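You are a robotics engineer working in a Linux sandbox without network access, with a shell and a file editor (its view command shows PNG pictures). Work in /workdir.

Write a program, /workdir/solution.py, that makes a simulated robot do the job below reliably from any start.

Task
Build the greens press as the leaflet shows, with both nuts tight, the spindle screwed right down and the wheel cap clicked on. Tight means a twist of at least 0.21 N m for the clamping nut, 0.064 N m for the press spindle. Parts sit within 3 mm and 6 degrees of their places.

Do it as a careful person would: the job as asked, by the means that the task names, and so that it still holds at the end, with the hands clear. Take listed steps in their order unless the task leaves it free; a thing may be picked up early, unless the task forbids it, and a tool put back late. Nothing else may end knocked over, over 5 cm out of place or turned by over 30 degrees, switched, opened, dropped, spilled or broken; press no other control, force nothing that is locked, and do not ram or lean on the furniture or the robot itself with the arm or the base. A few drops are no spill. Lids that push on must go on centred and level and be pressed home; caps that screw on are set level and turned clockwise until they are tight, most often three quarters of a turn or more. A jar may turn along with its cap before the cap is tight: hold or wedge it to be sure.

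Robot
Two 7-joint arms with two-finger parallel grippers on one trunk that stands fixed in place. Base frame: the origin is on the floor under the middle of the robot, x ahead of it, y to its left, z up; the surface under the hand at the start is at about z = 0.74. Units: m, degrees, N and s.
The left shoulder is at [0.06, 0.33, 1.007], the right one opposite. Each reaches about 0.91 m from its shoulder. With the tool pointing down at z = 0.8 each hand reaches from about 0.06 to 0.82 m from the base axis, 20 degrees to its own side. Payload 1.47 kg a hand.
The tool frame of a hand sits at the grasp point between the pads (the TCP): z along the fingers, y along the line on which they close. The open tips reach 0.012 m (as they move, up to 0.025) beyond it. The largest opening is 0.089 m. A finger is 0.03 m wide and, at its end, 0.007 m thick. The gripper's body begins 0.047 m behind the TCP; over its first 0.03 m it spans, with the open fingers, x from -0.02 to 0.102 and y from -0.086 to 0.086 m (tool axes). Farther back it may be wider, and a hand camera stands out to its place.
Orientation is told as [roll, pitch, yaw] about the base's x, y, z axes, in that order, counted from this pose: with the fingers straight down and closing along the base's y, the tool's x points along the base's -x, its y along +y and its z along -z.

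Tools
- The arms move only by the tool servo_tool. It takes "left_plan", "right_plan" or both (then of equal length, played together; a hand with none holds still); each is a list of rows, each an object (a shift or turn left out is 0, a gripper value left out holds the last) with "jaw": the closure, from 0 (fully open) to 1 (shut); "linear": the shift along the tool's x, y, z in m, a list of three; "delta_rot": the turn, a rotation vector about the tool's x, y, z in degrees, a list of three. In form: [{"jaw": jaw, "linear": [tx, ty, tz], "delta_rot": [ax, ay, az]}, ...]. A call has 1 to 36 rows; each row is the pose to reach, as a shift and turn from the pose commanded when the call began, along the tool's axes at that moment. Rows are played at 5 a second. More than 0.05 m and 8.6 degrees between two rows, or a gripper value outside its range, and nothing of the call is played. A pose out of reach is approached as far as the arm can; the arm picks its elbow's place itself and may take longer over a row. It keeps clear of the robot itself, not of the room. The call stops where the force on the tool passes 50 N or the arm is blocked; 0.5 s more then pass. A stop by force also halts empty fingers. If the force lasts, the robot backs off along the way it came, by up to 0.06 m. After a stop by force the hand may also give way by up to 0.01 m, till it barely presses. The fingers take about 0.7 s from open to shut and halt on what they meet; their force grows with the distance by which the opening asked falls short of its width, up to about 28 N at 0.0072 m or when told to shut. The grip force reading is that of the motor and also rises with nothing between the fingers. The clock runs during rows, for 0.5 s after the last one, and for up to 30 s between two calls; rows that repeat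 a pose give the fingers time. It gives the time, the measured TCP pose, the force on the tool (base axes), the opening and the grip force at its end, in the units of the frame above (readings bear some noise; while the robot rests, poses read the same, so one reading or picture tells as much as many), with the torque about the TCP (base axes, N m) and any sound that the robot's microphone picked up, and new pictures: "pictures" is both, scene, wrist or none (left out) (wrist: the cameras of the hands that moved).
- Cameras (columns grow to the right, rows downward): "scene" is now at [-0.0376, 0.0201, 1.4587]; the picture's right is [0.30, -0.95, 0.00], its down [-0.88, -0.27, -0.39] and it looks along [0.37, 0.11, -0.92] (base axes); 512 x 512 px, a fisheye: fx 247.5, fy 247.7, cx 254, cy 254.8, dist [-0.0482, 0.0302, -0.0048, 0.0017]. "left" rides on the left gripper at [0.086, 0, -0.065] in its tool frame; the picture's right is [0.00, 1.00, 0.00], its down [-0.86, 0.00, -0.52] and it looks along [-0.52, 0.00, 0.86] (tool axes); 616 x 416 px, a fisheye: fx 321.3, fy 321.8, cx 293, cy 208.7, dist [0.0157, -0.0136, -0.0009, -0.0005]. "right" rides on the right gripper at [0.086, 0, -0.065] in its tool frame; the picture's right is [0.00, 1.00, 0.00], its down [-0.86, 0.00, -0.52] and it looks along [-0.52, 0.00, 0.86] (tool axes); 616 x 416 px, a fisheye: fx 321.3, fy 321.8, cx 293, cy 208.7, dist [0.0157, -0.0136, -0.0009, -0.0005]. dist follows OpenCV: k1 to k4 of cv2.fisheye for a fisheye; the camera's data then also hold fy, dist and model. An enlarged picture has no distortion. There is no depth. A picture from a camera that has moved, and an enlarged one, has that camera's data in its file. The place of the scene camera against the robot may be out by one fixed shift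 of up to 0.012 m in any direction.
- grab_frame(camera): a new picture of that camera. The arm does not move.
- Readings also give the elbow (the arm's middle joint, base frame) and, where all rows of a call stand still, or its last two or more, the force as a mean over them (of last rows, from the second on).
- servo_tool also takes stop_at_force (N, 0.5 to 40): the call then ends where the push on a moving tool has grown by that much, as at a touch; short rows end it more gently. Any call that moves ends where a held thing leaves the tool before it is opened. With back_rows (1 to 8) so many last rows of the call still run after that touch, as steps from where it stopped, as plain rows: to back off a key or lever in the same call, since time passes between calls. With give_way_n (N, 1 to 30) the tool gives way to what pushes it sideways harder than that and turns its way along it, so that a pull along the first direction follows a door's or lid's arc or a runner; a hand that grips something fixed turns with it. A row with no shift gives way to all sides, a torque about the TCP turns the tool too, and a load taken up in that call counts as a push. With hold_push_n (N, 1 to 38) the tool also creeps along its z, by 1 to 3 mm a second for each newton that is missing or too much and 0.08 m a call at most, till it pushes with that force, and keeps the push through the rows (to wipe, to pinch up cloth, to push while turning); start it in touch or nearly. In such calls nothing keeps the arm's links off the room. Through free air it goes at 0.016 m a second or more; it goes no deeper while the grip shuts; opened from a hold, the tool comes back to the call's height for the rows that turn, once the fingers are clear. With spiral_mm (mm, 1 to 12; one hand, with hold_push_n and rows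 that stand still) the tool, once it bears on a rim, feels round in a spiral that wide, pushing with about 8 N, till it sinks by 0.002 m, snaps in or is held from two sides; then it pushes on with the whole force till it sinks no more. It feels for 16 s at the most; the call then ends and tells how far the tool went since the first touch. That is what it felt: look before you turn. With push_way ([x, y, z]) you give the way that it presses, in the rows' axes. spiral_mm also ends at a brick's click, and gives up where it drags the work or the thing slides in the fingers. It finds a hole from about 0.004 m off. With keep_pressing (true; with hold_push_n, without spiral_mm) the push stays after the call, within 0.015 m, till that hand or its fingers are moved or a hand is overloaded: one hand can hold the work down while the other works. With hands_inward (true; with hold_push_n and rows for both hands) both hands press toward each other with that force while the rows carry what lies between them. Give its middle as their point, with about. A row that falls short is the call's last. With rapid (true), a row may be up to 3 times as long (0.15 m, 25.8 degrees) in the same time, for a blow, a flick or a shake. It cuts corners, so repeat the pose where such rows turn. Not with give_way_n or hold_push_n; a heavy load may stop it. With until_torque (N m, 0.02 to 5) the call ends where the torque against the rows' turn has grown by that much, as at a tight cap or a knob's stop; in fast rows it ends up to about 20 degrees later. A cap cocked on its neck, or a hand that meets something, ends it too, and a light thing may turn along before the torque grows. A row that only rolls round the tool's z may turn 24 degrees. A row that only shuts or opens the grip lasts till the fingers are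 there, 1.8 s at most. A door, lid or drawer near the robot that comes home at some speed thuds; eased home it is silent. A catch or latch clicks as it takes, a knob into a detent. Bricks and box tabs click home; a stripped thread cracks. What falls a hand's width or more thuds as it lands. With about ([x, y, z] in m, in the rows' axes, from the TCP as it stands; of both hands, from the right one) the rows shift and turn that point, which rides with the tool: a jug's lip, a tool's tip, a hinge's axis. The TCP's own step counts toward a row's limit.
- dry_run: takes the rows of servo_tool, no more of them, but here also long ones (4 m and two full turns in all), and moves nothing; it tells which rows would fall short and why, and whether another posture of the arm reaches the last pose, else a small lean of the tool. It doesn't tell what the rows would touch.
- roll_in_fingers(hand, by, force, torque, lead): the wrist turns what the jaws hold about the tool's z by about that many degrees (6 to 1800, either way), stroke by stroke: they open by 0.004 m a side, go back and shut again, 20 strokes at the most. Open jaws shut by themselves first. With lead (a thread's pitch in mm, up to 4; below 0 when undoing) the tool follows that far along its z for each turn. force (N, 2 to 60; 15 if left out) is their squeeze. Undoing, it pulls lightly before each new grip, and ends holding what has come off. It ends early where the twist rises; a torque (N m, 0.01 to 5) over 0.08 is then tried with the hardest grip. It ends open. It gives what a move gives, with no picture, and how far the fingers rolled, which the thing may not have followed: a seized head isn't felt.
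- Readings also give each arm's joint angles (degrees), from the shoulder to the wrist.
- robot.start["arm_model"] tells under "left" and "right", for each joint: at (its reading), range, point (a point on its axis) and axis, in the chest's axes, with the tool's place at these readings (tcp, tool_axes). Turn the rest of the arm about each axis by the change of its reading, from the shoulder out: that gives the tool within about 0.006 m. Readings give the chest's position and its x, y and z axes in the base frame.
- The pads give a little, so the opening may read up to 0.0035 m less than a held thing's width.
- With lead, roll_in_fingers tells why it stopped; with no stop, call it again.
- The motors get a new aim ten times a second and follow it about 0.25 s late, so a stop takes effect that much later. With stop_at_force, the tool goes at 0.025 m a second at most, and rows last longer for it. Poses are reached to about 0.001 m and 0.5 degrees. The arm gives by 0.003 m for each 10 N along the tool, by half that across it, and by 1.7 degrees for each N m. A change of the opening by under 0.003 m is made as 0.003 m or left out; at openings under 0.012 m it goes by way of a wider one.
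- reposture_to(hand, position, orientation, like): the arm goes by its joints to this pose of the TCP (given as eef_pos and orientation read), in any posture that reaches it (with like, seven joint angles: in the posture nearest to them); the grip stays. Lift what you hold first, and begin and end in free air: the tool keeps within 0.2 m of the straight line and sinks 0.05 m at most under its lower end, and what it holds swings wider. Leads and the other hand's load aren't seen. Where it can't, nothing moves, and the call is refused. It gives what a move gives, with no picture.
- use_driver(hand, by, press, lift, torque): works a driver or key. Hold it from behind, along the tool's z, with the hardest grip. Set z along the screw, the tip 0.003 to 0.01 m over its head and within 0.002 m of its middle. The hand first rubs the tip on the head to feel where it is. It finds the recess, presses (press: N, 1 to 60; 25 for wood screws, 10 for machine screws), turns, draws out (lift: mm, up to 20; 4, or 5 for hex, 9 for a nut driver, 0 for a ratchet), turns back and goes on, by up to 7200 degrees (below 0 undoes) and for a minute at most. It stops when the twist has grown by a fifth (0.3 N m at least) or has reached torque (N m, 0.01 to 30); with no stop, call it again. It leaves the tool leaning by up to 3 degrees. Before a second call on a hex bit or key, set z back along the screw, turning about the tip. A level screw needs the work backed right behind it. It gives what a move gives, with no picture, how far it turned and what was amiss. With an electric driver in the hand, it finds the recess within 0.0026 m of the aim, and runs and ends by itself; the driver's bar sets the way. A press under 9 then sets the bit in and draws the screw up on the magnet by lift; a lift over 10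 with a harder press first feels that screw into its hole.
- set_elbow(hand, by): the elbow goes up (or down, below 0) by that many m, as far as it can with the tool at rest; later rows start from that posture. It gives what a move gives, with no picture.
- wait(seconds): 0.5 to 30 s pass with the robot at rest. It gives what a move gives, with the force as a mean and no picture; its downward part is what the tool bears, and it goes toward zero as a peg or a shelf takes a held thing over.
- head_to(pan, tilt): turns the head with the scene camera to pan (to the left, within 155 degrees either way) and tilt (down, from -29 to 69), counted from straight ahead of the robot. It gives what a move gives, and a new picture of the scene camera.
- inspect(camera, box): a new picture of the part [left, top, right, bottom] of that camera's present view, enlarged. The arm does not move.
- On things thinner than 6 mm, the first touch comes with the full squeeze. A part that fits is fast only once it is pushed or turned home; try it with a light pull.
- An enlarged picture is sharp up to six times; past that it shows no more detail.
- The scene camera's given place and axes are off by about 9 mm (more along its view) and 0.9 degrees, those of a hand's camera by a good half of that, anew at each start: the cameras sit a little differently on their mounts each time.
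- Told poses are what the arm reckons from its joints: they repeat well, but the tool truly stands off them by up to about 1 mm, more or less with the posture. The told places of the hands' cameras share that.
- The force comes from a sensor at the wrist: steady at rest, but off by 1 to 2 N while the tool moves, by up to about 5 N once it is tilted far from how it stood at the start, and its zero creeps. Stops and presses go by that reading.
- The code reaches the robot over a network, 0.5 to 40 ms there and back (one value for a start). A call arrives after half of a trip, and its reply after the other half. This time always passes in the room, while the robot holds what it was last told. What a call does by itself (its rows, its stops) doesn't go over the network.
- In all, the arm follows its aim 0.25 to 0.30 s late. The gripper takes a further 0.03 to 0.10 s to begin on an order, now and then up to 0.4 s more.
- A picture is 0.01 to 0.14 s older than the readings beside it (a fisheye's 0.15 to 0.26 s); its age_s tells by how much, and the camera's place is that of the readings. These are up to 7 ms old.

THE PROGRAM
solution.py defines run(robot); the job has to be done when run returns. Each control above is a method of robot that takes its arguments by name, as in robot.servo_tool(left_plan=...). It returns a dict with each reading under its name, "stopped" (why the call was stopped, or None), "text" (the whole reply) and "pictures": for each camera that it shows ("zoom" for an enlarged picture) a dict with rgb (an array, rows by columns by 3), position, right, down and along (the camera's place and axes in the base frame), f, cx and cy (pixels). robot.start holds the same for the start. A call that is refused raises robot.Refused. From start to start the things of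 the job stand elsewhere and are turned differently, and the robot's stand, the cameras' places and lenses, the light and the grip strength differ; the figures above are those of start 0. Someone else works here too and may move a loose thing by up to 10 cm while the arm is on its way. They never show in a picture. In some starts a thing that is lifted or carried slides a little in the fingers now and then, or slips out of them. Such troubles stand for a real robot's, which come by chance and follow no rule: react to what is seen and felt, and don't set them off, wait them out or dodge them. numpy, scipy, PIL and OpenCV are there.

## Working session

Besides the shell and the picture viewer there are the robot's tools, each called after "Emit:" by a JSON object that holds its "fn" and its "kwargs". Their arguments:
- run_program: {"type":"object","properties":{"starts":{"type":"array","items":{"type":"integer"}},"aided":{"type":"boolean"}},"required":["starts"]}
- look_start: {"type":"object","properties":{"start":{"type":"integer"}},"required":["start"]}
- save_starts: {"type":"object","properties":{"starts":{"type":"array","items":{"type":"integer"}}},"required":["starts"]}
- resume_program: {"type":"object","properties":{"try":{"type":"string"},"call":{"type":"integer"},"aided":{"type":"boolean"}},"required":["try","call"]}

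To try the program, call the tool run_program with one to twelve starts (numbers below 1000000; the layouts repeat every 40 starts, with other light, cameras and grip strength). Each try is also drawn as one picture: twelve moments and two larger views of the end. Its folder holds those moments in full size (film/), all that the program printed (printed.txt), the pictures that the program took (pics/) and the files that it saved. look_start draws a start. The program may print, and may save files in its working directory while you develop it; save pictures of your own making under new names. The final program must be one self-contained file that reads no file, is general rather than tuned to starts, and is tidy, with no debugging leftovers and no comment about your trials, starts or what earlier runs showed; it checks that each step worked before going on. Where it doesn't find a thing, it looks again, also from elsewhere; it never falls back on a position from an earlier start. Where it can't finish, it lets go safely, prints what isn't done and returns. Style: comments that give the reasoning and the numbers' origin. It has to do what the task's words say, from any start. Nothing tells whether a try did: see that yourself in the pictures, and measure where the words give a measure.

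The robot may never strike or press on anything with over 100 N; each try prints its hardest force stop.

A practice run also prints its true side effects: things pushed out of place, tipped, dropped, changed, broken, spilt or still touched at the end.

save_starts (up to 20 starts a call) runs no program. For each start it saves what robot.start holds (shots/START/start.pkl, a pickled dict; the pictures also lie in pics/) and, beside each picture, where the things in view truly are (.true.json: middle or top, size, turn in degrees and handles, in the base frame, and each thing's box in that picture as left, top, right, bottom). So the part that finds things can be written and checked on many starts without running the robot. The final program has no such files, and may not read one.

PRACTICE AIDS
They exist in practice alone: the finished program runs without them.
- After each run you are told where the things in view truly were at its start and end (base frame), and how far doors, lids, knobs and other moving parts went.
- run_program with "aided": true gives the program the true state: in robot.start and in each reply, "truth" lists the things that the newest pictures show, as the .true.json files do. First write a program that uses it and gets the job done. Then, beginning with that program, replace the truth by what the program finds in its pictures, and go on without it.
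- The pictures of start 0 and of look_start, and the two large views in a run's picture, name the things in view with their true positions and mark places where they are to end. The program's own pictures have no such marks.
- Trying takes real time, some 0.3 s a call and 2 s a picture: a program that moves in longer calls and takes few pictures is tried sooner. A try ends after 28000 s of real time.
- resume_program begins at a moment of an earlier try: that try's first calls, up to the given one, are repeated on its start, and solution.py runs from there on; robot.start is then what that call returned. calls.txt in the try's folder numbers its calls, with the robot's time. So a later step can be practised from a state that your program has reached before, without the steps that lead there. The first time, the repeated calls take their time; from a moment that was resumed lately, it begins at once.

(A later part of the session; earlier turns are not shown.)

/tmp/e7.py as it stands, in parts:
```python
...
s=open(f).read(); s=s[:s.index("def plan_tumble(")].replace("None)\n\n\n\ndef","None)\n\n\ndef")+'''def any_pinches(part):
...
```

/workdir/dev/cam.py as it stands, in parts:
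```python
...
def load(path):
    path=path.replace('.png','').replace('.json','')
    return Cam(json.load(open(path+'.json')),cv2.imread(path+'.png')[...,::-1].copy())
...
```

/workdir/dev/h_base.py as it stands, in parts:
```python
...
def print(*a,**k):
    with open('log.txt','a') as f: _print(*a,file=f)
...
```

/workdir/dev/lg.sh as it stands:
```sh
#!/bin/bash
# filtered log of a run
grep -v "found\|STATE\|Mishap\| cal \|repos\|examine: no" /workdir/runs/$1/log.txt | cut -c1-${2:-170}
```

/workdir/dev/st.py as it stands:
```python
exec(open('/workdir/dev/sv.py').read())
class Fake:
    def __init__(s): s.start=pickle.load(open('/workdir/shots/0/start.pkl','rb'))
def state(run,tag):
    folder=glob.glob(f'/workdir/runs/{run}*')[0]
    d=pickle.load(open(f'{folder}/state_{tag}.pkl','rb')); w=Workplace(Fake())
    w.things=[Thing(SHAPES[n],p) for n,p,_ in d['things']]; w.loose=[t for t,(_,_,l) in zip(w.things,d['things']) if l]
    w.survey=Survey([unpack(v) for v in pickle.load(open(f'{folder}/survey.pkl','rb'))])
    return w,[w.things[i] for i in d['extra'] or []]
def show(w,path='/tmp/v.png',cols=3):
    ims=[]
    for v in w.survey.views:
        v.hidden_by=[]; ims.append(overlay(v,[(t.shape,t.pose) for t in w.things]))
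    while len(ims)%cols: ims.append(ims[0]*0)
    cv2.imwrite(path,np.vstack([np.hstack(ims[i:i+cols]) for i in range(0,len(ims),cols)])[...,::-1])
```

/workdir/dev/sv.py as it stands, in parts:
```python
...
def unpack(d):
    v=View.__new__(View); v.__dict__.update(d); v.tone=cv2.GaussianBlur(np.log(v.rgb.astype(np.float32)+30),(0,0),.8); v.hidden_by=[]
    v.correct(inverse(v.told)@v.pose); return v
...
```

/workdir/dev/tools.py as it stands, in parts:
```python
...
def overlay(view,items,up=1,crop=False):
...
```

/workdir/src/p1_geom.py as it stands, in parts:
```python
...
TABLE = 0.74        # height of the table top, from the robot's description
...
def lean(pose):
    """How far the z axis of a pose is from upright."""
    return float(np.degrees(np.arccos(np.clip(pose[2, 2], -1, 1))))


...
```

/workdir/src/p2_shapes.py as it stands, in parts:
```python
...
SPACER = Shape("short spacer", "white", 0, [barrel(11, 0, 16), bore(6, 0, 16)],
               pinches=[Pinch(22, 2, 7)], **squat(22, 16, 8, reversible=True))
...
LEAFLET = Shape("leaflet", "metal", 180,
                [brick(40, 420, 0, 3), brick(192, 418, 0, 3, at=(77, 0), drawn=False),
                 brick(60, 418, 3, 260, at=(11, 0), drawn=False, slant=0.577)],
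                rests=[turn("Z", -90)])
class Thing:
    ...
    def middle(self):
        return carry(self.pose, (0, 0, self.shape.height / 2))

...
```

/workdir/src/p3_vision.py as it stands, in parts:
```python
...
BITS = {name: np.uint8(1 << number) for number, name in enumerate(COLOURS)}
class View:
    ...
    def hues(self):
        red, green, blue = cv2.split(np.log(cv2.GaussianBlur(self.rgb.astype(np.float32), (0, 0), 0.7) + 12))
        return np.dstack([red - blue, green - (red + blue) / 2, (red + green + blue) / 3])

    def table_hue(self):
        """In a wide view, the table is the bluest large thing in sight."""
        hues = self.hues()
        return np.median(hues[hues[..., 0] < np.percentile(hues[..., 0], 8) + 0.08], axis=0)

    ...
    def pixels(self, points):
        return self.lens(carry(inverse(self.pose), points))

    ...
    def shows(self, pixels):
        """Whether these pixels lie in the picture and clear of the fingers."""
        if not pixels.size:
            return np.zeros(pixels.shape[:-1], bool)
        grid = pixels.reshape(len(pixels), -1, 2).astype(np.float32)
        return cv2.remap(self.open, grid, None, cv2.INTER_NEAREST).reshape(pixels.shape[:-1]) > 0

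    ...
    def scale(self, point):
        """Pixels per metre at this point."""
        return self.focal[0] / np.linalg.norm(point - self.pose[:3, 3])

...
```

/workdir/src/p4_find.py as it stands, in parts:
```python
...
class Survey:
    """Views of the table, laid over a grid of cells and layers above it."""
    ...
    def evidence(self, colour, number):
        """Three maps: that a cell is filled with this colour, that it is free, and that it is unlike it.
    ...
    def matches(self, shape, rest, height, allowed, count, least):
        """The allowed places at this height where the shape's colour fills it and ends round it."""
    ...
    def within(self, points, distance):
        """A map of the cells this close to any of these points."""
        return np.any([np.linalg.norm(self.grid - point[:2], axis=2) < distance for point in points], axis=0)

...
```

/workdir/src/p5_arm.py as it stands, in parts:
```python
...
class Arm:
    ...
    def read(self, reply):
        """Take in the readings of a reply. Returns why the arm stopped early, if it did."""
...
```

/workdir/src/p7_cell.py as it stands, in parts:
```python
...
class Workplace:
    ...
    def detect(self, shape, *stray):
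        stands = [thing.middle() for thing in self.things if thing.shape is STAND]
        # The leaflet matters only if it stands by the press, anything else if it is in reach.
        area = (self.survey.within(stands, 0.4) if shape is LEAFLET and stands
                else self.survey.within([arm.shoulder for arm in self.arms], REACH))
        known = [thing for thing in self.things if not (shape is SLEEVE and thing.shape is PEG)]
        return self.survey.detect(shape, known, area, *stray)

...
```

Emit:
{"fn": "run_program", "kwargs": {"starts": [256,257,258,259,260,261], "aided": true}}

```text
start 256: the program ran to its end; ended at 1634 s after 708 calls; force stops 0; side effects: none; picture: runs/044_start256/film.png
truly, at the start (base frame, m): press stand middle [0.548, 0.222, 0.83], turned -91.0 degrees; drip dish middle [0.572, 0.482, 0.754], turned -88.0 degrees; cross trivet middle [0.475, 0.71, 0.746], turned 107.0 degrees; strainer cup middle [0.377, 0.453, 0.77], turned -87.0 degrees; press plate middle [0.589, -0.045, 0.777], turned 89.0 degrees; long sleeve middle [0.647, 0.683, 0.803], turned -80.0 degrees; cross beam middle [0.345, 0.238, 0.746], turned -91.0 degrees; short spacer middle [0.408, -0.215, 0.748], turned -47.0 degrees; thick washer middle [0.381, -0.1, 0.744], turned -58.0 degrees; long sleeve middle [0.656, 0.628, 0.803], turned -80.0 degrees; cross beam middle [0.416, 0.238, 0.746], turned -90.0 degrees; short spacer middle [0.333, -0.174, 0.748], turned 26.0 degrees; thick washer middle [0.358, -0.038, 0.744], turned 63.0 degrees; square bush middle [0.746, -0.198, 0.753], turned -19.0 degrees; hand wheel middle [0.452, 0.018, 0.749], turned -92.0 degrees; clamping nut middle [0.487, -0.084, 0.748], turned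 -97.0 degrees
truly, at the end (base frame, m): press stand middle [0.547, 0.222, 0.83], turned -91.0 degrees; drip dish middle [0.548, 0.22, 0.764], turned -179.0 degrees; cross trivet middle [0.548, 0.222, 0.76], turned -46.0 degrees; strainer cup middle [0.547, 0.221, 0.796], turned -178.0 degrees; press plate middle [0.548, 0.221, 0.807], turned 103.0 degrees; long sleeve middle [0.545, 0.117, 0.805], turned -96.0 degrees; cross beam middle [0.547, 0.222, 0.894], turned -91.0 degrees; short spacer middle [0.545, 0.117, 0.88], turned 10.0 degrees; thick washer middle [0.545, 0.117, 0.904], turned -14.0 degrees; long sleeve middle [0.55, 0.326, 0.805], turned -112.0 degrees; cross beam middle [0.548, 0.221, 0.866], turned -91.0 degrees; square bush middle [0.548, 0.221, 0.875], turned -2.0 degrees; hand wheel middle [0.549, 0.221, 0.927], turned -69.0 degrees; clamping nut middle [0.55, 0.327, 0.917], turned -27.0 degrees; clamping nut middle [0.545, 0.117, 0.917], turned -137.0 degrees; press spindle middle [0.548, 0.221, 0.898], turned -68.0 degrees
TROUBLE the cross trivet has slipped out
TROUBLE the fingers didn't get hold of the cross trivet
TROUBLE the fingers didn't get hold of the cross trivet
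TROUBLE the fingers didn't get hold of the cross trivet
TROUBLE the fingers didn't get hold of the cross trivet
TROUBLE the short spacer has slipped out
calls 708 t1902 jmax [103.  68.  73. 156.  62.  89. 155.]

start 257: the program ran to its end; ended at 3616 s after 1424 calls; force stops 1, the hardest at 50 N; side effects: none; picture: runs/044_start257/film.png
truly, at the start (base frame, m): press stand middle [0.64, 0.19, 0.83], turned -88.0 degrees; drip dish middle [0.63, 0.43, 0.754], turned -90.0 degrees; cross trivet middle [0.508, 0.656, 0.746], turned 128.0 degrees; strainer cup middle [0.434, 0.433, 0.77], turned -107.0 degrees; press plate middle [0.636, -0.026, 0.777], turned -88.0 degrees; long sleeve middle [0.657, 0.606, 0.803], turned -85.0 degrees; cross beam middle [0.383, 0.184, 0.746], turned 93.0 degrees; short spacer middle [0.398, -0.13, 0.748], turned -95.0 degrees; thick washer middle [0.484, -0.198, 0.744], turned 64.0 degrees; long sleeve middle [0.663, 0.55, 0.803], turned -85.0 degrees; cross beam middle [0.485, 0.205, 0.746], turned -101.0 degrees; short spacer middle [0.421, -0.201, 0.748], turned 152.0 degrees; thick washer middle [0.612, -0.203, 0.744], turned -4.0 degrees; square bush middle [0.849, -0.047, 0.753], turned 30.0 degrees; hand wheel middle [0.501, -0.044, 0.749], turned -84.0 degrees; clamping nut middle [0.63, -0.131, 0.748], turned 7.0 degrees
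truly, at the end (base frame, m): 
TROUBLE the strainer cup has slipped out
TROUBLE the long sleeve has slipped out
TROUBLE the long sleeve has slipped out
TROUBLE the square bush has slipped out
TROUBLE the cross beam has slipped out
TROUBLE the thick washer has slipped out
TROUBLE the clamping nut has slipped out
TROUBLE the press spindle has slipped out
TROUBLE the hand wheel has slipped out
TROUBLE the fingers didn't get hold of the hand wheel
TROUBLE the fingers didn't get hold of the hand wheel
TROUBLE the hand wheel has slipped out
TROUBLE the hand wheel has slipped out
TROUBLE the hand wheel is gone from its place
TROUBLE it went wrong too often
calls 1424 t3956 jmax [139.  90. 165. 154.  91. 116. 176.]

start 258: the program ran to its end; ended at 802 s after 452 calls; force stops 0; side effects: gp bush is still touched; picture: runs/044_start258/film.png
truly, at the start (base frame, m): press stand middle [0.535, 0.085, 0.83], turned -90.0 degrees; drip dish middle [0.529, 0.379, 0.754], turned -92.0 degrees; cross trivet middle [0.432, 0.574, 0.746], turned 112.0 degrees; strainer cup middle [0.352, 0.384, 0.77], turned -175.0 degrees; press plate middle [0.648, -0.195, 0.777], turned -3.0 degrees; long sleeve middle [0.672, 0.49, 0.803], turned -67.0 degrees; cross beam middle [0.294, 0.121, 0.746], turned -83.0 degrees; short spacer middle [0.341, -0.143, 0.748], turned -133.0 degrees; thick washer middle [0.273, -0.077, 0.744], turned 97.0 degrees; long sleeve middle [0.695, 0.439, 0.803], turned -67.0 degrees; cross beam middle [0.38, 0.086, 0.746], turned -89.0 degrees; short spacer middle [0.312, -0.253, 0.748], turned 86.0 degrees; thick washer middle [0.328, -0.351, 0.744], turned -123.0 degrees; square bush middle [0.528, -0.111, 0.753], turned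 33.0 degrees; hand wheel middle [0.431, -0.146, 0.749], turned -98.0 degrees; clamping nut middle [0.529, -0.221, 0.748], turned -60.0 degrees
truly, at the end (base frame, m): press stand middle [0.535, 0.085, 0.83], turned -90.0 degrees; drip dish middle [0.536, 0.086, 0.764], turned -167.0 degrees; strainer cup middle [0.534, 0.085, 0.796], turned 156.0 degrees; press plate middle [0.535, 0.085, 0.807], turned -17.0 degrees; long sleeve middle [0.535, -0.02, 0.805], turned -142.0 degrees; cross beam middle [0.294, 0.121, 0.746], turned -83.0 degrees; short spacer middle [0.534, 0.19, 0.88], turned -87.0 degrees; long sleeve middle [0.534, 0.19, 0.805], turned -52.0 degrees; cross beam middle [0.535, 0.085, 0.866], turned -90.0 degrees; short spacer middle [0.534, -0.02, 0.88], turned 116.0 degrees; thick washer middle [0.328, -0.351, 0.744], turned -123.0 degrees; square bush middle [0.325, -0.24, 0.778], turned -1.0 degrees; hand wheel middle [0.431, -0.146, 0.749], turned -98.0 degrees; clamping nut middle [0.529, -0.221, 0.748], turned -60.0 degrees; clamping nut middle [0.397, -0.293, 0.748], turned -42.0 degrees; press spindle middle [0.692, -0.332, 0.754], turned -7.0 degrees
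TROUBLE the square bush has slipped out
TROUBLE the left hand didn't arrive: None
TROUBLE there is no room to put the square bush down
TROUBLE there is no room to put the square bush down
TROUBLE there is no room to put the square bush down
TROUBLE there is no room to put the square bush down
TROUBLE it went wrong too often
TROUBLE there is no room to put the square bush down
TROUBLE there is no room to put the square bush down
TROUBLE there is no room to put the square bush down
TROUBLE there is no room to put the square bush down
TROUBLE there is no room to put the square bush down
TROUBLE there is no room to put the square bush down
TROUBLE it went wrong too often
calls 452 t783 jmax [126.  91. 147. 155. 143. 121. 145.]

start 259: the program ran to its end; ended at 1795 s after 762 calls; force stops 0; side effects: none; picture: runs/044_start259/film.png
truly, at the start (base frame, m): press stand middle [0.535, 0.095, 0.83], turned -95.0 degrees; drip dish middle [0.518, 0.333, 0.754], turned -98.0 degrees; cross trivet middle [0.393, 0.545, 0.746], turned -148.0 degrees; strainer cup middle [0.299, 0.337, 0.77], turned 22.0 degrees; press plate middle [0.527, -0.181, 0.777], turned -8.0 degrees; long sleeve middle [0.564, 0.53, 0.803], turned -54.0 degrees; cross beam middle [0.274, 0.093, 0.746], turned -92.0 degrees; short spacer middle [0.765, -0.094, 0.748], turned 21.0 degrees; thick washer middle [0.314, -0.238, 0.744], turned 15.0 degrees; long sleeve middle [0.597, 0.485, 0.803], turned -54.0 degrees; cross beam middle [0.386, 0.078, 0.746], turned -89.0 degrees; short spacer middle [0.259, -0.075, 0.748], turned -161.0 degrees; thick washer middle [0.517, -0.39, 0.744], turned -79.0 degrees; square bush middle [0.392, -0.353, 0.753], turned -59.0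 degrees; hand wheel middle [0.343, -0.149, 0.749], turned -90.0 degrees; clamping nut middle [0.387, -0.234, 0.748], turned 6.0 degrees
truly, at the end (base frame, m): press stand middle [0.535, 0.095, 0.83], turned -95.0 degrees; drip dish middle [0.535, 0.095, 0.764], turned -177.0 degrees; strainer cup middle [0.535, 0.095, 0.796], turned 33.0 degrees; press plate middle [0.534, 0.095, 0.807], turned 17.0 degrees; long sleeve middle [0.526, -0.009, 0.805], turned -88.0 degrees; cross beam middle [0.274, 0.093, 0.746], turned -92.0 degrees; short spacer middle [0.543, 0.2, 0.88], turned -58.0 degrees; thick washer middle [0.314, -0.238, 0.744], turned 15.0 degrees; long sleeve middle [0.544, 0.2, 0.805], turned -89.0 degrees; cross beam middle [0.534, 0.095, 0.866], turned -95.0 degrees; short spacer middle [0.428, -0.035, 0.748], turned -157.0 degrees; thick washer middle [0.517, -0.39, 0.744], turned -79.0 degrees; square bush middle [0.392, -0.353, 0.753], turned -59.0 degrees; hand wheel middle [0.343, -0.149, 0.749], turned -90.0 degrees; clamping nut middle [0.387, -0.234, 0.748], turned 6.0 degrees; clamping nut middle [0.421, -0.296, 0.748], turned 94.0 degrees
TROUBLE the long sleeve has slipped out
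TROUBLE the short spacer has slipped out
TROUBLE the fingers didn't get hold of the short spacer
TROUBLE the fingers didn't get hold of the short spacer
TROUBLE the fingers didn't get hold of the short spacer
TROUBLE the fingers didn't get hold of the short spacer
TROUBLE the fingers didn't get hold of the short spacer
TROUBLE it went wrong too often
calls 762 t1767 jmax [142.  62. 167. 156.  57.  93. 175.]

start 260: the program ran to its end; ended at 1900 s after 795 calls; force stops 0; side effects: none; picture: runs/044_start260/film.png
truly, at the start (base frame, m): press stand middle [0.619, 0.194, 0.83], turned -84.0 degrees; drip dish middle [0.627, 0.432, 0.754], turned -90.0 degrees; cross trivet middle [0.453, 0.619, 0.746], turned -153.0 degrees; strainer cup middle [0.441, 0.417, 0.77], turned -89.0 degrees; press plate middle [0.624, -0.027, 0.777], turned -90.0 degrees; long sleeve middle [0.688, 0.631, 0.803], turned -57.0 degrees; cross beam middle [0.373, 0.154, 0.746], turned -89.0 degrees; short spacer middle [0.408, -0.062, 0.748], turned -160.0 degrees; thick washer middle [0.479, -0.197, 0.744], turned 27.0 degrees; long sleeve middle [0.719, 0.584, 0.803], turned -57.0 degrees; cross beam middle [0.471, 0.18, 0.746], turned -96.0 degrees; short spacer middle [0.811, -0.06, 0.748], turned -175.0 degrees; thick washer middle [0.6, -0.236, 0.744], turned 103.0 degrees; square bush middle [0.873, -0.049, 0.753], turned 17.0 degrees; hand wheel middle [0.489, -0.058, 0.749], turned 178.0 degrees; clamping nut middle [0.739, -0.135, 0.748], turned 168.0 degrees
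truly, at the end (base frame, m): press stand middle [0.619, 0.194, 0.83], turned -84.0 degrees; drip dish middle [0.618, 0.191, 0.764], turned -158.0 degrees; strainer cup middle [0.619, 0.194, 0.796], turned -158.0 degrees; press plate middle [0.62, 0.194, 0.807], turned -69.0 degrees; long sleeve middle [0.631, 0.089, 0.805], turned -141.0 degrees; cross beam middle [0.373, 0.154, 0.746], turned -89.0 degrees; short spacer middle [0.608, 0.298, 0.88], turned -138.0 degrees; thick washer middle [0.479, -0.197, 0.744], turned 27.0 degrees; long sleeve middle [0.609, 0.298, 0.805], turned -111.0 degrees; cross beam middle [0.62, 0.193, 0.866], turned -84.0 degrees; short spacer middle [0.588, 0.064, 0.76], turned -144.0 degrees; thick washer middle [0.6, -0.236, 0.744], turned 103.0 degrees; square bush middle [0.873, -0.049, 0.753], turned 17.0 degrees; hand wheel middle [0.489, -0.058, 0.749], turned 178.0 degrees; clamping nut middle [0.739, -0.135, 0.748], turned 168.0 degrees; clamping nut middle [0.418, -0.205, 0.748], turned 116.0 degrees
TROUBLE the short spacer has slipped out
TROUBLE no hand can take the short spacer to its place
TROUBLE no hand can take the short spacer to its place
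TROUBLE no hand can take the short spacer to its place
TROUBLE no hand can take the short spacer to its place
TROUBLE no hand can take the short spacer to its place
TROUBLE it went wrong too often
calls 795 t1951 jmax [119.  75. 137. 144.  53.  86. 142.]

start 261: the program ran to its end; ended at 2855 s after 1235 calls; force stops 0; side effects: none; picture: runs/044_start261/film.png
truly, at the start (base frame, m): press stand middle [0.602, 0.244, 0.83], turned 94.0 degrees; drip dish middle [0.608, 0.508, 0.754], turned -93.0 degrees; cross trivet middle [0.531, 0.712, 0.746], turned 108.0 degrees; strainer cup middle [0.423, 0.507, 0.77], turned 174.0 degrees; press plate middle [0.63, -0.02, 0.777], turned -84.0 degrees; long sleeve middle [0.812, 0.649, 0.803], turned -104.0 degrees; cross beam middle [0.394, 0.24, 0.746], turned -94.0 degrees; short spacer middle [0.785, -0.194, 0.748], turned -175.0 degrees; thick washer middle [0.441, -0.206, 0.744], turned 1.0 degrees; long sleeve middle [0.799, 0.595, 0.803], turned -104.0 degrees; cross beam middle [0.466, 0.229, 0.746], turned -93.0 degrees; short spacer middle [0.371, -0.162, 0.748], turned 123.0 degrees; thick washer middle [0.377, 0.011, 0.744], turned 119.0 degrees; square bush middle [0.495, -0.204, 0.753], turned 173.0 degrees; hand wheel middle [0.485, 0.02, 0.749], turned -93.0 degrees; clamping nut middle [0.483, -0.096, 0.748], turned -65.0 degrees
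truly, at the end (base frame, m): press stand middle [0.602, 0.244, 0.83], turned 94.0 degrees; drip dish middle [0.6, 0.242, 0.764], turned -179.0 degrees; strainer cup middle [0.602, 0.244, 0.796], turned 88.0 degrees; press plate middle [0.602, 0.243, 0.807], turned -65.0 degrees; long sleeve middle [0.61, 0.139, 0.805], turned -175.0 degrees; cross beam middle [0.602, 0.244, 0.894], turned -86.0 degrees; short spacer middle [0.61, 0.139, 0.88], turned -97.0 degrees; thick washer middle [0.61, 0.139, 0.904], turned 42.0 degrees; long sleeve middle [0.595, 0.349, 0.805], turned -99.0 degrees; cross beam middle [0.602, 0.244, 0.866], turned -86.0 degrees; thick washer middle [0.595, 0.348, 0.904], turned 167.0 degrees; square bush middle [0.603, 0.244, 0.875], turned -176.0 degrees; hand wheel middle [0.604, 0.244, 0.927], turned -117.0 degrees; clamping nut middle [0.594, 0.348, 0.917], turned -78.0 degrees; clamping nut middle [0.609, 0.139, 0.917], turned 46.0 degrees; press spindle middle [0.603, 0.244, 0.898], turned 62.0 degrees
TROUBLE the cross trivet has slipped out
TROUBLE the cross trivet is nowhere to be seen
TROUBLE the cross trivet is nowhere to be seen
TROUBLE the press plate has slipped out
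TROUBLE the press spindle has slipped out
TROUBLE the wheel cap has slipped out
calls 1235 t3090 jmax [122.  85. 142. 155.  99. 112. 176.]
```

```bash
cd /workdir; dev/lg.sh 044_start256 200 | sed -n '/DROP cross triv/,/step 2/p' | grep -v "=== step" | head -30; echo ------; dev/lg.sh 044_start258 260 | sed -n '/DROP square/,$p' | grep -v "=== step"| head -16; echo -----; dev/lg.sh 044_start259 200 | sed -n '/DROP short/,$p' | grep -v "=== step"| head -22
```

```text
------
DROP square bush row 9 (0.533 0.041 z207 lean0 b78)
TROUBLE the square bush has slipped out
  HUNT square bush 17s round 3 0.53(0.614 -0.245 z14 lean57 b24) 0.44(0.534 0.084 z133 lean1 b90) 0.20(0.333 -0.341 z19 lean91 b160) 0.19(0.275 -0.093 z29 lean89 b84) 0.18(0.342 -0.331 z26 lean90 b-173)
  o57 IDENT bush at [ 0.614 -0.245  0.738] -> 0.76 (0.614 -0.245 z13 lean180 b-154) TRUE (0.613 -0.245 z13 tilt180 yaw-155.0) 28s
 pick square bush right (0.614 -0.245 z13 lean180 b-154) [ 26. -20.   0.] w36 roomy t683 call 388
  o58 sight bush [-0.3 -0.0 0.0|0.0 0.0 -0.5] 0.96
  o59 take bush [-1.0 -0.6 0.0|0.0 0.0 -0.0] 0.95
 set down (0.363 0.229 z25 lean105 b-20) [-20.  55.  -0.] TUMBLE
   #399 servo r {'stop_at_force': 5} z26.5 F [0.9, -1.4, 1.0] w 0.036 stopped in row 13 (right hand): FORCE;  
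   #401 servo r {} z33.6 F [0.4, -1.2, -0.1] w 0.0516 right SHORT: row 4 (row 4: the arm would meet the other arm; short by 0.007 m and 0.0 degrees) [82.0, 56.4, -4.3, 75.8, -54.5, 71.8, 129.0]
   #402 servo r {} z33.4 F [0.4, -1.1, 0.0] w 0.0516 right SHORT: row 1 (row 1: the arm would meet the other arm; short by 0.015 m and 0.0 degrees) [82.0, 56.4, -4.3, 75.9, -54.5, 71.8, 129.0]
   #403 servo r {} z33.4 F [0.4, -1.3, 0.1] w 0.0884 right SHORT: row 1 (row 1: the arm would meet the other arm; short by 0.025 m and 0.0 degrees) [82.0, 56.4, -4.3, 75.9, -54.5, 71.7, 129.0]
  o61 IDENT bush at [0.375 0.225 0.74 ] -> 0.87 (0.370 0.194 z18 lean90 b-27) TRUE (0.370 0.195 z18 tilt90 yaw-27.0) 16s
 pick square bush left (0.370 0.194 z18 lean90 b-27) [-27.  -0.  -0.] w36 tight t737 call 411
  o62 sight bush [0.2 -0.0 0.0|-0.0 0.0 0.2] 0.94
  o63 take bush [-0.7 0.2 0.0|-0.0 0.0 0.1] 0.96
-----
DROP short spacer row 10 (0.459 -0.025 z203 lean0 b19)
TROUBLE the short spacer has slipped out
  HUNT short spacer 16s round 5 0.41(0.468 0.220 z20 lean91 b-11) 0.41(0.604 -0.022 z18 lean88 b169) 0.38(0.524 0.118 z41 lean1 b-0) 0.36(0.531 -0.007 z140 lean1 b85) 0.34(0.695 0.164 z43 lean1 b-0)
  o64 IDENT spacer at [0.468 0.22  0.749] -> 0.37 (0.473 0.219 z18 lean68 b85) TRUE (0.543 0.200 z140 tilt0 yaw-58.0) 14s
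  o66 IDENT spacer at [ 0.604 -0.022  0.747] -> 0.41 (0.604 -0.002 z17 lean90 b175) TRUE (0.428 -0.035 z8 tilt0 yaw-157.0) 16s
  o68 IDENT spacer at [0.524 0.118 0.773] -> 0.00 (0.489 0.163 z44 lean99 b154) TRUE (0.543 0.200 z140 tilt0 yaw-58.0) 9s
  o70 IDENT spacer at [ 0.531 -0.007  0.872] -> 0.00 (0.536 -0.024 z143 lean90 b-95) TRUE (0.428 -0.035 z8 tilt0 yaw-157.0) 11s
  o72 IDENT spacer at [0.695 0.164 0.776] -> 0.56 (0.698 0.155 z58 lean90 b-0) TRUE (0.543 0.200 z140 tilt0 yaw-58.0) 8s
  HUNT short spacer 19s round 6 0.47(0.676 0.189 z21 lean86 b173) 0.44(0.683 0.114 z45 lean94 b-1) 0.32(0.472 0.222 z19 lean90 b87) 0.29(0.541 0.200 z165 lean3 b0) 0.28(0.773 0.346 z174 lean92 b164)
  o74 IDENT spacer at [0.676 0.189 0.75 ] -> 0.00 (0.689 0.162 z22 lean76 b173) TRUE (0.543 0.200 z140 tilt0 yaw-58.0) 17s
  o76 IDENT spacer at [0.683 0.114 0.775] -> 0.51 (0.692 0.146 z47 lean73 b-174) TRUE (0.543 0.200 z140 tilt0 yaw-58.0) 9s
  o78 IDENT spacer at [0.472 0.222 0.748] -> 0.39 (0.476 0.226 z23 lean78 b-96) TRUE (0.543 0.200 z140 tilt0 yaw-58.0) 16s
  o80 IDENT spacer at [0.541 0.2   0.897] -> 0.39 (0.548 0.189 z168 lean25 b-39) TRUE (0.543 0.200 z140 tilt0 yaw-58.0) 10s
  o82 IDENT spacer at [0.773 0.346 0.903] -> 0.60 (0.761 0.322 z175 lean90 b-2) TRUE (0.543 0.200 z140 tilt0 yaw-58.0) 9s
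 pick short spacer left (0.761 0.322 z175 lean90 b-2) [-1. 20. -5.] w22 roomy t1301 call 549
  o83 sight spacer [-6.9 5.8 0.0|0.0 -0.0 -4.2] 0.47
  o85 IDENT spacer at [0.761 0.322 0.904] -> 0.58 (0.760 0.327 z176 lean83 b-2) TRUE (0.543 0.200 z140 tilt0 yaw-58.0) 9s
TROUBLE the fingers didn't get hold of the short spacer
 pick short spacer left (0.760 0.327 z176 lean83 b-2) [-10.  26.  23.] w22 roomy t1335 call 566
  o86 sight spacer [9.2 -5.1 0.0|-0.0 -0.0 -3.6] 0.43
  o88 IDENT spacer at [0.76  0.327 0.905] -> 0.60 (0.762 0.327 z177 lean97 b179) TRUE (0.543 0.200 z140 tilt0 yaw-58.0) 10s
   not as expected (0.762 0.327 z177 lean97 b179)
```

```bash
cd /workdir; sed -n '/DROP short/,/HUNT short/p' runs/044_start259/log.txt | cut -c1-150; ls runs/044_start259/s*.pkl | xargs -n1 basename | tr '\n' ' '; cat > dev/hv.py <<'E'
exec(open('/workdir/dev/st.py').read())
def hstate(run,r):
    folder=glob.glob(f'/workdir/runs/{run}*')[0]; w,f=state(run,'h%d'%r)
    w.survey=Survey([unpack(v) for v in pickle.load(open(f'{folder}/survey{r}.pkl','rb'))]); return w
def crops(w,p,half=.08,path='/tmp/v.png',things=True):
    ims=[]
    for v in w.survey.views:
        px=v.pixels(np.array([p]))[0]; 
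        if not v.shows(px[None])[0]: continue
        v.hidden_by=[]; im=overlay(v,[(t.shape,t.pose) for t in w.things]) if things else v.rgb
        k=im.shape[1]/v.rgb.shape[1]; h=half*v.scale(np.array(p))*k
        ims.append(cv2.resize(cv2.getRectSubPix(im,(int(2*h),int(2*h)),(float(px[0]*k),float(px[1]*k))),(300,300)))
    ims=ims[:10]
    while len(ims)%5: ims.append(ims[0]*0)
    cv2.imwrite(path,np.vstack([np.hstack(ims[i:i+5]) for i in range(0,len(ims),5)])[...,::-1])
def pm(t): m=t.middle(); return '(%.3f %.3f z%.0f l%.0f)'%(m[0],m[1],(m[2]-TABLE)*1e3,lean(t.pose))
E
cat > /tmp/t7.py <<'E'
exec(open('/workdir/dev/hv.py').read())
w=hstate('044_start259',5); crops(w,(.428,-.035,.748))
print([(t.shape.name.split()[-1],pm(t)) for t in w.things if np.hypot(*(t.middle()[:2]-(.428,-.035)))<.2])
E
python3 /tmp/t7.py
```

```text
DROP short spacer row 10 (0.459 -0.025 z203 lean0 b19)
TROUBLE the short spacer has slipped out
Mishap: the short spacer has slipped out.
=== step 8 short spacer t947 call 437
  found cross beam (array([0.275, 0.095, 0.74 ]), 0, 88) 0.85
  found hand wheel (array([ 0.343, -0.147,  0.74 ]), 0, 0) 0.85
  found square bush (array([ 0.392, -0.352,  0.74 ]), 0, 32) 0.46 0.10
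  found clamping nut (array([ 0.421, -0.294,  0.74 ]), 0, 4) 0.90 0.86 0.06
  found clamping nut (array([ 0.388, -0.233,  0.74 ]), 0, 31) 0.86 0.06
  found thick washer (array([ 0.315, -0.236,  0.74 ]), 0, 0) 0.72 0.54 0.14
  found thick washer (array([ 0.517, -0.389,  0.74 ]), 0, 0) 0.54 0.14 0.13
  found wheel cap (array([ 0.258, -0.126,  0.74 ]), 0, 0) 0.86 0.23 0.21
  found press spindle (array([ 0.49 , -0.35 ,  0.747]), 80, 82) 0.60 0.37 0.19
STATE h5 call 458
  HUNT short spacer 16s round 5 0.41(0.468 0.220 z20 lean91 b-11) 0.41(0.604 -0.022 z18 lean88 b169) 0.38(0.524 0.118 z41 lean1 b-0) 0.36(0.531 -0.007
state_0.pkl state_1.pkl state_2.pkl state_3.pkl state_4.pkl state_5.pkl state_6.pkl state_7.pkl state_c549.pkl state_c566.pkl state_c575.pkl state_c586.pkl state_c595.pkl state_c612.pkl state_c622.pkl state_c631.pkl state_c642.pkl state_c652.pkl state_c663.pkl state_c672.pkl state_c693.pkl state_c706.pkl state_c723.pkl state_c732.pkl state_c743.pkl state_h3.pkl state_h4.pkl state_h5.pkl state_h6.pkl state_s.pkl survey.pkl survey0.pkl survey1.pkl survey2.pkl survey3.pkl survey4.pkl survey5.pkl survey6.pkl [('stand', '(0.534 0.096 z91 l0)'), ('dish', '(0.534 0.096 z24 l0)'), ('plate', '(0.534 0.096 z67 l0)'), ('cup', '(0.534 0.096 z56 l0)'), ('trivet', '(0.534 0.096 z20 l0)'), ('beam', '(0.534 0.096 z126 l0)'), ('sleeve', '(0.526 -0.009 z65 l0)'), ('wheel', '(0.343 -0.147 z9 l0)'), ('cap', '(0.258 -0.126 z7 l0)')]
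```

View /tmp/v.png

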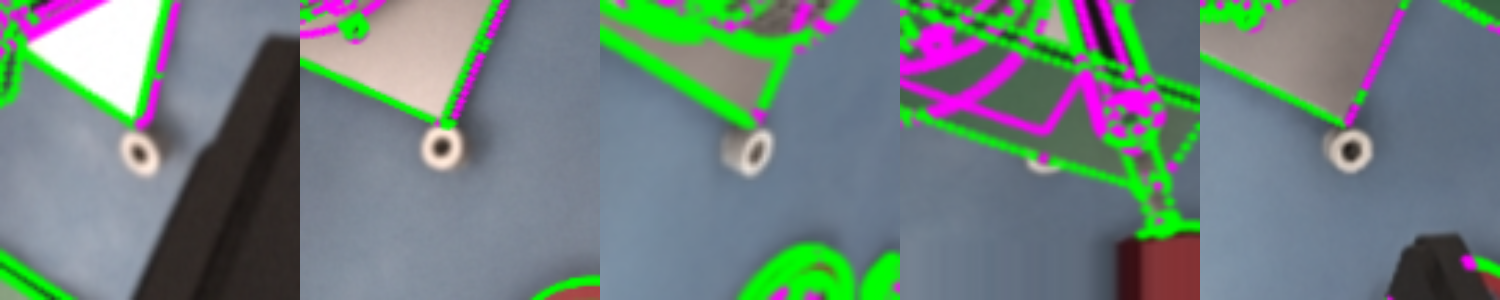

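```bash
cd /workdir; cat > /tmp/t7.py <<'E'
exec(open('/workdir/dev/hv.py').read())
for r in (5,6):
    w=hstate('044_start259',r); s=w.survey; P=np.array((.428,-.035,.748))
    print([ (pm(t),round(sc,2)) for sc,t in s.matches(SPACER,np.eye(4),0,s.within([P],.03),2,0)])
    i,j=np.unravel_index(np.linalg.norm(s.grid-P[:2],axis=2).argmin(),s.table.shape); print(s.inland[i,j],[s.evidence('white',n)[0][i,j] for n in (0,1)])
    for v,c in zip(s.views,s.colours):
        q=np.array([P+(.0085*np.cos(a),.0085*np.sin(a),.007) for a in np.linspace(0,6,8)]); px=v.pixels(q)
        if v.shows(px).all(): x,y=px.astype(int).T; print('  ',(c[y,x]&BITS['white']>0).mean(),np.median((v.hues()-v.table_hue())[y,x],axis=0).round(2),v.table_hue().round(2))
E
python3 /tmp/t7.py
```

```text
[('(0.428 -0.033 z8 l0)', np.float32(0.62)), ('(0.450 -0.015 z8 l0)', np.float32(0.27))]
0.1886127 [np.float32(0.48719862), np.float32(0.09992314)]
   1.0 [ 0.31 -0.    0.35] [-0.16 -0.01  5.05]
   1.0 [0.32 0.   0.49] [-0.16 -0.02  4.98]
   1.0 [ 0.29 -0.    0.38] [-0.24  0.    4.94]
   0.5 [0.25 0.1  0.07] [-0.24  0.    4.87]
   1.0 [ 0.33 -0.    0.33] [-0.24 -0.    4.99]
[('(0.428 -0.033 z8 l0)', np.float32(0.61)), ('(0.450 -0.015 z8 l0)', np.float32(0.29))]
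0.1886127 [np.float32(0.51822686), np.float32(0.108138084)]
   1.0 [ 0.31 -0.    0.35] [-0.16 -0.01  5.05]
   1.0 [0.32 0.   0.49] [-0.16 -0.02  4.98]
   1.0 [ 0.29 -0.    0.38] [-0.24  0.    4.94]
   0.5 [0.25 0.1  0.07] [-0.24  0.    4.87]
   1.0 [ 0.33 -0.    0.33] [-0.24 -0.    4.99]
   1.0 [ 0.31 -0.    0.32] [-0.16 -0.01  5.04]
   1.0 [ 0.32 -0.    0.43] [-0.16 -0.02  4.99]
   1.0 [ 0.3  -0.    0.42] [-0.25  0.    4.94]
   0.375 [ 0.24  0.19 -0.24] [-0.25  0.    4.86]
   1.0 [ 0.35 -0.01  0.33] [-0.24  0.    4.94]
```

```bash
cd /workdir; cat > /tmp/t7.py <<'E'
exec(open('/workdir/dev/hv.py').read())
w=hstate('044_start259',5); s=w.survey; P=np.array((.428,-.035,.748))
_m=Survey.matches
def m(self,shape,rest,height,allowed,count,least):
    r=list(_m(self,shape,rest,height,allowed,count,least)); print('h',height,'lean',lean(rest),[(round(float(sc),2),t.middle()[:2].round(2).tolist()) for sc,t in r]); return r
Survey.matches=m
r=w.detect(SPACER,True,())
print([(round(float(sc),2),pm(t)) for sc,t in r])
E
python3 /tmp/t7.py
```

```text
h 0 lean 0.0 [(0.84, [0.88, 0.12]), (0.84, [0.89, 0.16]), (0.82, [0.9, 0.11]), (0.8, [0.89, 0.09]), (0.79, [0.91, 0.09]), (0.77, [0.9, 0.17]), (0.76, [0.9, 0.07]), (0.76, [0.89, 0.22]), (0.73, [0.9, 0.05]), (0.73, [0.88, 0.07]), (0.72, [0.9, 0.24]), (0.7, [0.9, 0.19]), (0.69, [0.9, 0.13]), (0.69, [0.91, 0.03])]
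h 0 lean 90.0 [(0.87, [0.89, 0.15]), (0.86, [0.89, 0.15]), (0.85, [0.88, 0.15]), (0.84, [0.89, 0.12]), (0.84, [0.89, 0.12]), (0.84, [0.9, 0.18]), (0.84, [0.9, 0.15]), (0.83, [0.9, 0.11]), (0.82, [0.9, 0.11]), (0.82, [0.9, 0.11]), (0.82, [0.88, 0.1]), (0.82, [0.88, 0.1]), (0.81, [0.88, 0.1]), (0.8, [0.9, 0.18])]
h 0.01 lean 0.0 [(0.88, [0.61, 0.18]), (0.87, [0.61, 0.2]), (0.84, [0.47, 0.22])]
h 0.01 lean 90.0 [(0.94, [0.47, 0.22]), (0.93, [0.47, 0.22]), (0.9, [0.6, -0.02])]
h 0.036000000000000004 lean 0.0 [(0.76, [0.51, 0.09]), (0.74, [0.52, 0.11]), (0.64, [0.69, 0.16])]
h 0.036000000000000004 lean 90.0 [(0.86, [0.69, -0.04]), (0.84, [0.52, 0.08]), (0.83, [0.52, 0.08])]
h 0.132 lean 0.0 [(0.44, [0.53, 0.2]), (0.43, [0.76, 0.36]), (0.43, [0.55, 0.21])]
h 0.132 lean 90.0 [(0.55, [0.76, 0.35]), (0.55, [0.55, 0.21]), (0.54, [0.76, 0.36])]
h 0.16 lean 0.0 [(0.42, [0.55, 0.2]), (0.37, [0.77, 0.36]), (0.33, [0.76, -0.05])]
h 0.16 lean 90.0 [(0.62, [0.55, 0.2]), (0.56, [0.55, 0.2]), (0.47, [0.78, 0.35])]
[(0.41, '(0.468 0.220 z20 l91)'), (0.41, '(0.604 -0.022 z18 l88)'), (0.38, '(0.524 0.118 z41 l1)'), (0.34, '(0.695 0.164 z43 l1)'), (0.28, '(0.506 0.091 z47 l89)'), (0.26, '(0.538 0.199 z171 l91)'), (0.21, '(0.619 0.210 z18 l1)'), (0.2, '(0.507 0.081 z47 l91)'), (0.19, '(0.684 -0.043 z48 l90)'), (0.18, '(0.515 0.088 z44 l2)'), (0.18, '(0.543 0.205 z143 l89)'), (0.16, '(0.750 0.370 z146 l90)'), (0.15, '(0.617 0.189 z19 l0)'), (0.13, '(0.749 0.365 z140 l0)'), (0.12, '(0.533 0.201 z141 l0)'), (0.09, '(0.763 0.359 z167 l0)'), (0.07, '(0.749 -0.052 z167 l1)'), (0.0, '(0.883 0.122 z8 l0)'), (0.0, '(0.885 0.157 z8 l0)'), (0.0, '(0.893 0.112 z8 l0)'), (0.0, '(0.886 0.099 z8 l0)'), (0.0, '(0.915 0.090 z9 l0)'), (0.0, '(0.903 0.167 z8 l0)'), (0.0, '(0.896 0.075 z8 l0)'), (0.0, '(0.893 0.222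 z8 l0)'), (0.0, '(0.914 0.045 z8 l0)'), (0.0, '(0.873 0.069 z8 l0)'), (0.0, '(0.895 0.242 z8 l0)'), (0.0, '(0.900 0.190 z8 l0)'), (0.0, '(0.900 0.135 z8 l0)'), (0.0, '(0.885 0.152 z11 l90)'), (0.0, '(0.903 0.182 z11 l90)'), (0.0, '(0.900 0.152 z11 l90)'), (0.0, '(0.910 0.104 z11 l90)'), (0.0, '(0.901 0.099 z11 l90)'), (0.0, '(0.886 0.104 z11 l90)')]
```

```bash
cd /workdir; dev/lg.sh 044_start260 200 | sed -n '/DROP short/,$p' | grep -v "=== step"| head -12; echo -----; dev/lg.sh 044_start256 200 | sed -n '/trivet has slipped/,/step 2/p' | grep -v "=== step" | head -26; echo ------; dev/lg.sh 044_start258 300 | sed -n '/o63 take/,$p' | grep -v "=== step"| head -8
```

```text
DROP short spacer row 10 (0.576 0.037 z155 lean0 b31)
TROUBLE the short spacer has slipped out
  HUNT short spacer 17s round 1 0.63(0.777 0.233 z21 lean94 b171) 0.56(0.835 -0.163 z48 lean89 b-35) 0.40(0.795 0.260 z44 lean1 b-0) 0.40(0.756 0.066 z23 lean93 b-5) 0.30(0.629 0.086 z140 lean1 b96)
  o55 IDENT spacer at [0.777 0.233 0.751] -> 0.59 (0.776 0.261 z21 lean85 b167) TRUE (0.608 0.298 z140 tilt0 yaw-138.0) 22s
  o57 IDENT spacer at [ 0.835 -0.163  0.777] -> 0.36 (0.847 -0.166 z42 lean0 b0) TRUE (0.588 0.064 z20 tilt90 yaw-144.0) 17s
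  o59 IDENT spacer at [0.795 0.26  0.776] -> 0.00 (0.792 0.258 z51 lean90 b166) TRUE (0.608 0.298 z140 tilt0 yaw-138.0) 22s
  o61 IDENT spacer at [0.756 0.066 0.753] -> 0.67 (0.758 0.077 z30 lean98 b172) TRUE (0.588 0.064 z20 tilt90 yaw-144.0) 21s
TROUBLE no hand can take the short spacer to its place
  HUNT short spacer 15s round 2 0.56(0.772 0.204 z21 lean86 b-10) 0.42(0.751 0.055 z18 lean92 b180) 0.40(0.762 0.060 z48 lean94 b69) 0.35(0.636 0.086 z139 lean1 b96) 0.28(0.841 -0.160 z40 lean0 b0)
  o63 IDENT spacer at [0.772 0.204 0.75 ] -> 0.00 (0.782 0.224 z11 lean97 b-19) TRUE (0.608 0.298 z140 tilt0 yaw-138.0) 11s
  o65 IDENT spacer at [0.751 0.055 0.748] -> 0.00 (0.760 0.064 z13 lean55 b85) TRUE (0.588 0.064 z20 tilt90 yaw-144.0) 11s
  o67 IDENT spacer at [0.762 0.06  0.777] -> 0.00 (0.787 0.087 z58 lean90 b144) TRUE (0.588 0.064 z20 tilt90 yaw-144.0) 8s
-----
TROUBLE the cross trivet has slipped out
  HUNT cross trivet 6s round 1 0.65(0.535 0.350 z17 lean0 b63) 0.18(0.507 0.836 z6 lean2 b-0) 0.17(0.315 0.456 z19 lean1 b36) 0.15(0.570 0.830 z8 lean2 b-7) 0.13(0.300 0.453 z7 lean1 b46)
  o11 IDENT trivet at [0.535 0.35  0.751] -> 0.82 (0.532 0.350 z16 lean0 b63) TRUE (0.533 0.350 z16 tilt0 yaw63.0) 1s
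 pick cross trivet left (0.532 0.350 z16 lean0 b63) [ 63. -15.   0.] w12 tight t357 call 148
  o12 sight trivet [0.0 -0.3 0.0|-0.0 -0.0 0.2] 0.73
   #153 servo l {'stop_at_force': 5} z43.0 F [0.1, -0.2, 0.9] w 0.0203 stopped in row 21 (left hand): FORCE;  
TROUBLE the fingers didn't get hold of the cross trivet
 pick cross trivet left (0.532 0.350 z16 lean0 b63) [ 63. -15.   0.] w12 tight t366 call 157
  o13 sight trivet [0.6 0.1 0.0|0.0 0.0 -0.1] 0.71
   #162 servo l {'stop_at_force': 5} z42.9 F [-0.4, 0.1, 1.4] w 0.0192 stopped in row 22 (left hand): FORCE;  
TROUBLE the fingers didn't get hold of the cross trivet
 pick cross trivet left (0.533 0.350 z16 lean0 b63) [153. -15.   0.] w12 tight t375 call 166
  o14 sight trivet [0.6 -0.6 0.0|-0.0 -0.0 0.0] 0.83
   #171 servo l {'stop_at_force': 5} z42.3 F [-0.3, 0.0, 0.6] w 0.02 stopped in row 21 (left hand): FORCE;  
TROUBLE the fingers didn't get hold of the cross trivet
 pick cross trivet left (0.534 0.350 z16 lean0 b63) [ 63. -15.   0.] w12 tight t384 call 175
  o15 sight trivet [1.1 0.2 0.0|0.0 0.0 -0.2] 0.70
   #180 servo l {'stop_at_force': 5} z43.0 F [0.1, 0.1, 1.0] w 0.0195 stopped in row 21 (left hand): FORCE;  
TROUBLE the fingers didn't get hold of the cross trivet
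 pick cross trivet left (0.535 0.350 z16 lean0 b62) [152. -15.   0.] w12 tight t394 call 184
  o16 sight trivet [0.2 -1.0 0.0|-0.0 -0.0 0.1] 0.83
  o17 take trivet [2.1 -1.5 0.0|0.0 0.0 -0.0] 0.83
  o18 feel_load trivet [-0.4 -0.4 0.0|0.0 -0.0 -0.2] 0.66
  o19 let_go trivet [-0.2 0.1 0.0|-0.0 0.0 -0.3] 0.72
  off [-0.1 0.7 0.0|-0.0 -0.0 179.7]
------
  o63 take bush [-0.7 0.2 0.0|-0.0 0.0 0.1] 0.96
 set down (0.317 -0.258 z4 lean25 b0) [-0. 65.  0.] TUMBLE
   #421 servo l {} z53.1 F [-0.6, 0.1, -1.8] w 0.036 left SHORT: row 16 (row 16: the arm would meet the other arm; short by 0.006 m and 1.0 degrees) [58.2, 45.7, 30.0, 101.6, -92.8, 76.0, 138.2]
   #422 servo l {} z51.7 F [-0.2, 0.1, -1.8] w 0.036 left SHORT: row 2 (row 2: the arm would meet the robot's body; short by 0.017 m and 3.0 degrees) [32.1, 90.6, 80.8, 99.8, -143.0, 120.6, 120.5]
TROUBLE the left hand didn't arrive: None
TROUBLE there is no room to put the square bush down
TROUBLE there is no room to put the square bush down
TROUBLE there is no room to put the square bush down
```

```bash
cd /workdir; cat > /tmp/t7.py <<'E'
exec(open('/workdir/dev/hv.py').read())
w=hstate('044_start260',2); s=w.survey; P=np.array((.588,.064,.76)); crops(w,P,.07,things=False)
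for h in (.01,):
  for rest in (np.eye(4),SPACER.falls[0]): print([ (pm(t),round(float(sc),2)) for sc,t in s.matches(SPACER,rest,h,s.within([P],.02),2,0)])
print([(t.shape.name,pm(t)) for t in w.things if t.shape is LEAFLET])
E
python3 /tmp/t7.py; dev/lg.sh 044_start261 200 | sed -n '/trivet has slipped/,/step 2/p' | grep  "HUNT\|TROUBLE\|IDENT" | cut -c1-150 | sed -n '1,8p;$p'; dev/lg.sh 044_start257 200 | sed -n '/DROP hand wheel/,$p' | grep -v "=== step\|sight\|take" | cut -c1-170 | head -40
```

```text
[('(0.573 0.067 z18 l0)', 0.64), ('(0.593 0.062 z18 l0)', 0.48)]
[('(0.588 0.062 z21 l90)', 0.7), ('(0.573 0.062 z21 l90)', 0.64)]
[('leaflet', '(0.793 0.250 z130 l0)')]
TROUBLE the cross trivet has slipped out
  HUNT cross trivet 5s round 1 0.65(0.548 0.593 z6 lean0 b2) 0.30(0.553 0.593 z42 lean1 b2) 0.19(0.562 0.834 z8 lean2 b-0) 0.12(0.629 0.828 z7 lean0 b
  o11 IDENT trivet at [0.548 0.593 0.74 ] -> 0.00 (0.547 0.594 z6 lean0 b2) TRUE (0.547 0.594 z6 tilt0 yaw92.0) 4s
  o13 IDENT trivet at [0.553 0.593 0.776] -> 0.00 (0.563 0.587 z45 lean8 b28) TRUE (0.547 0.594 z6 tilt0 yaw92.0) 4s
  o15 IDENT trivet at [0.562 0.834 0.74 ] -> 0.00 (0.547 0.836 z9 lean3 b-0) TRUE (0.547 0.594 z6 tilt0 yaw92.0) 4s
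  o17 IDENT trivet at [0.629 0.828 0.741] -> 0.00 (0.614 0.834 z10 lean4 b-0) TRUE (0.547 0.594 z6 tilt0 yaw92.0) 4s
  o19 IDENT trivet at [0.441 0.569 0.75 ] -> 0.00 (0.477 0.582 z38 lean22 b32) TRUE (0.547 0.594 z6 tilt0 yaw92.0) 4s
  HUNT cross trivet 8s round 2 0.57(0.547 0.594 z8 lean0 b2) 0.35(0.539 0.592 z41 lean1 b2) 0.21(0.558 0.835 z7 lean1 b-1) 0.20(0.630 0.835 z8 lean1 b
  o71 IDENT trivet at [0.548 0.593 0.741] -> 0.80 (0.546 0.594 z6 lean0 b2) TRUE (0.547 0.594 z6 tilt0 yaw92.0) 1s
DROP hand wheel row 1 (0.495 0.219 z42 lean167 b-100)
TROUBLE the hand wheel has slipped out
  HUNT hand wheel 27s round 12 0.78(0.503 0.222 z10 lean179 b-158) 0.27(0.509 0.216 z50 lean92 b-158) 0.27(0.513 0.203 z49 lean88 b22) 0.21(0.628 0.180 z187 lean1 b92) 0.
  o211 IDENT wheel at [0.503 0.222 0.742] -> 0.85 (0.502 0.220 z8 lean180 b-158) TRUE (0.496 0.225 z35 tilt169 yaw-53.0) 9s
 pick hand wheel left (0.502 0.220 z8 lean180 b-158) [ 67. -30.   0.] w14 tight t3894 call 1398
 set down (0.491 -0.121 z48 lean75 b40) [40. 75.  0.] TUMBLE
   #1410 servo l {'stop_at_force': 5} z47.6 F [0.8, -0.4, -0.5] w 0.0128 stops so far: 1, the hardest at 50 N | stopped in row 13 (left hand): FORCE;  
  o215 IDENT wheel at [ 0.498 -0.115  0.74 ] -> 0.00 (0.487 -0.113 z11 lean169 b93) TRUE (0.421 -0.159 z50 tilt90 yaw74.0) 14s
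TROUBLE the hand wheel is gone from its place
TROUBLE it went wrong too often
Not done: hand wheel, wheel cap.
calls 1424 t3956 jmax [139.  90. 165. 154.  91. 116. 176.]
```

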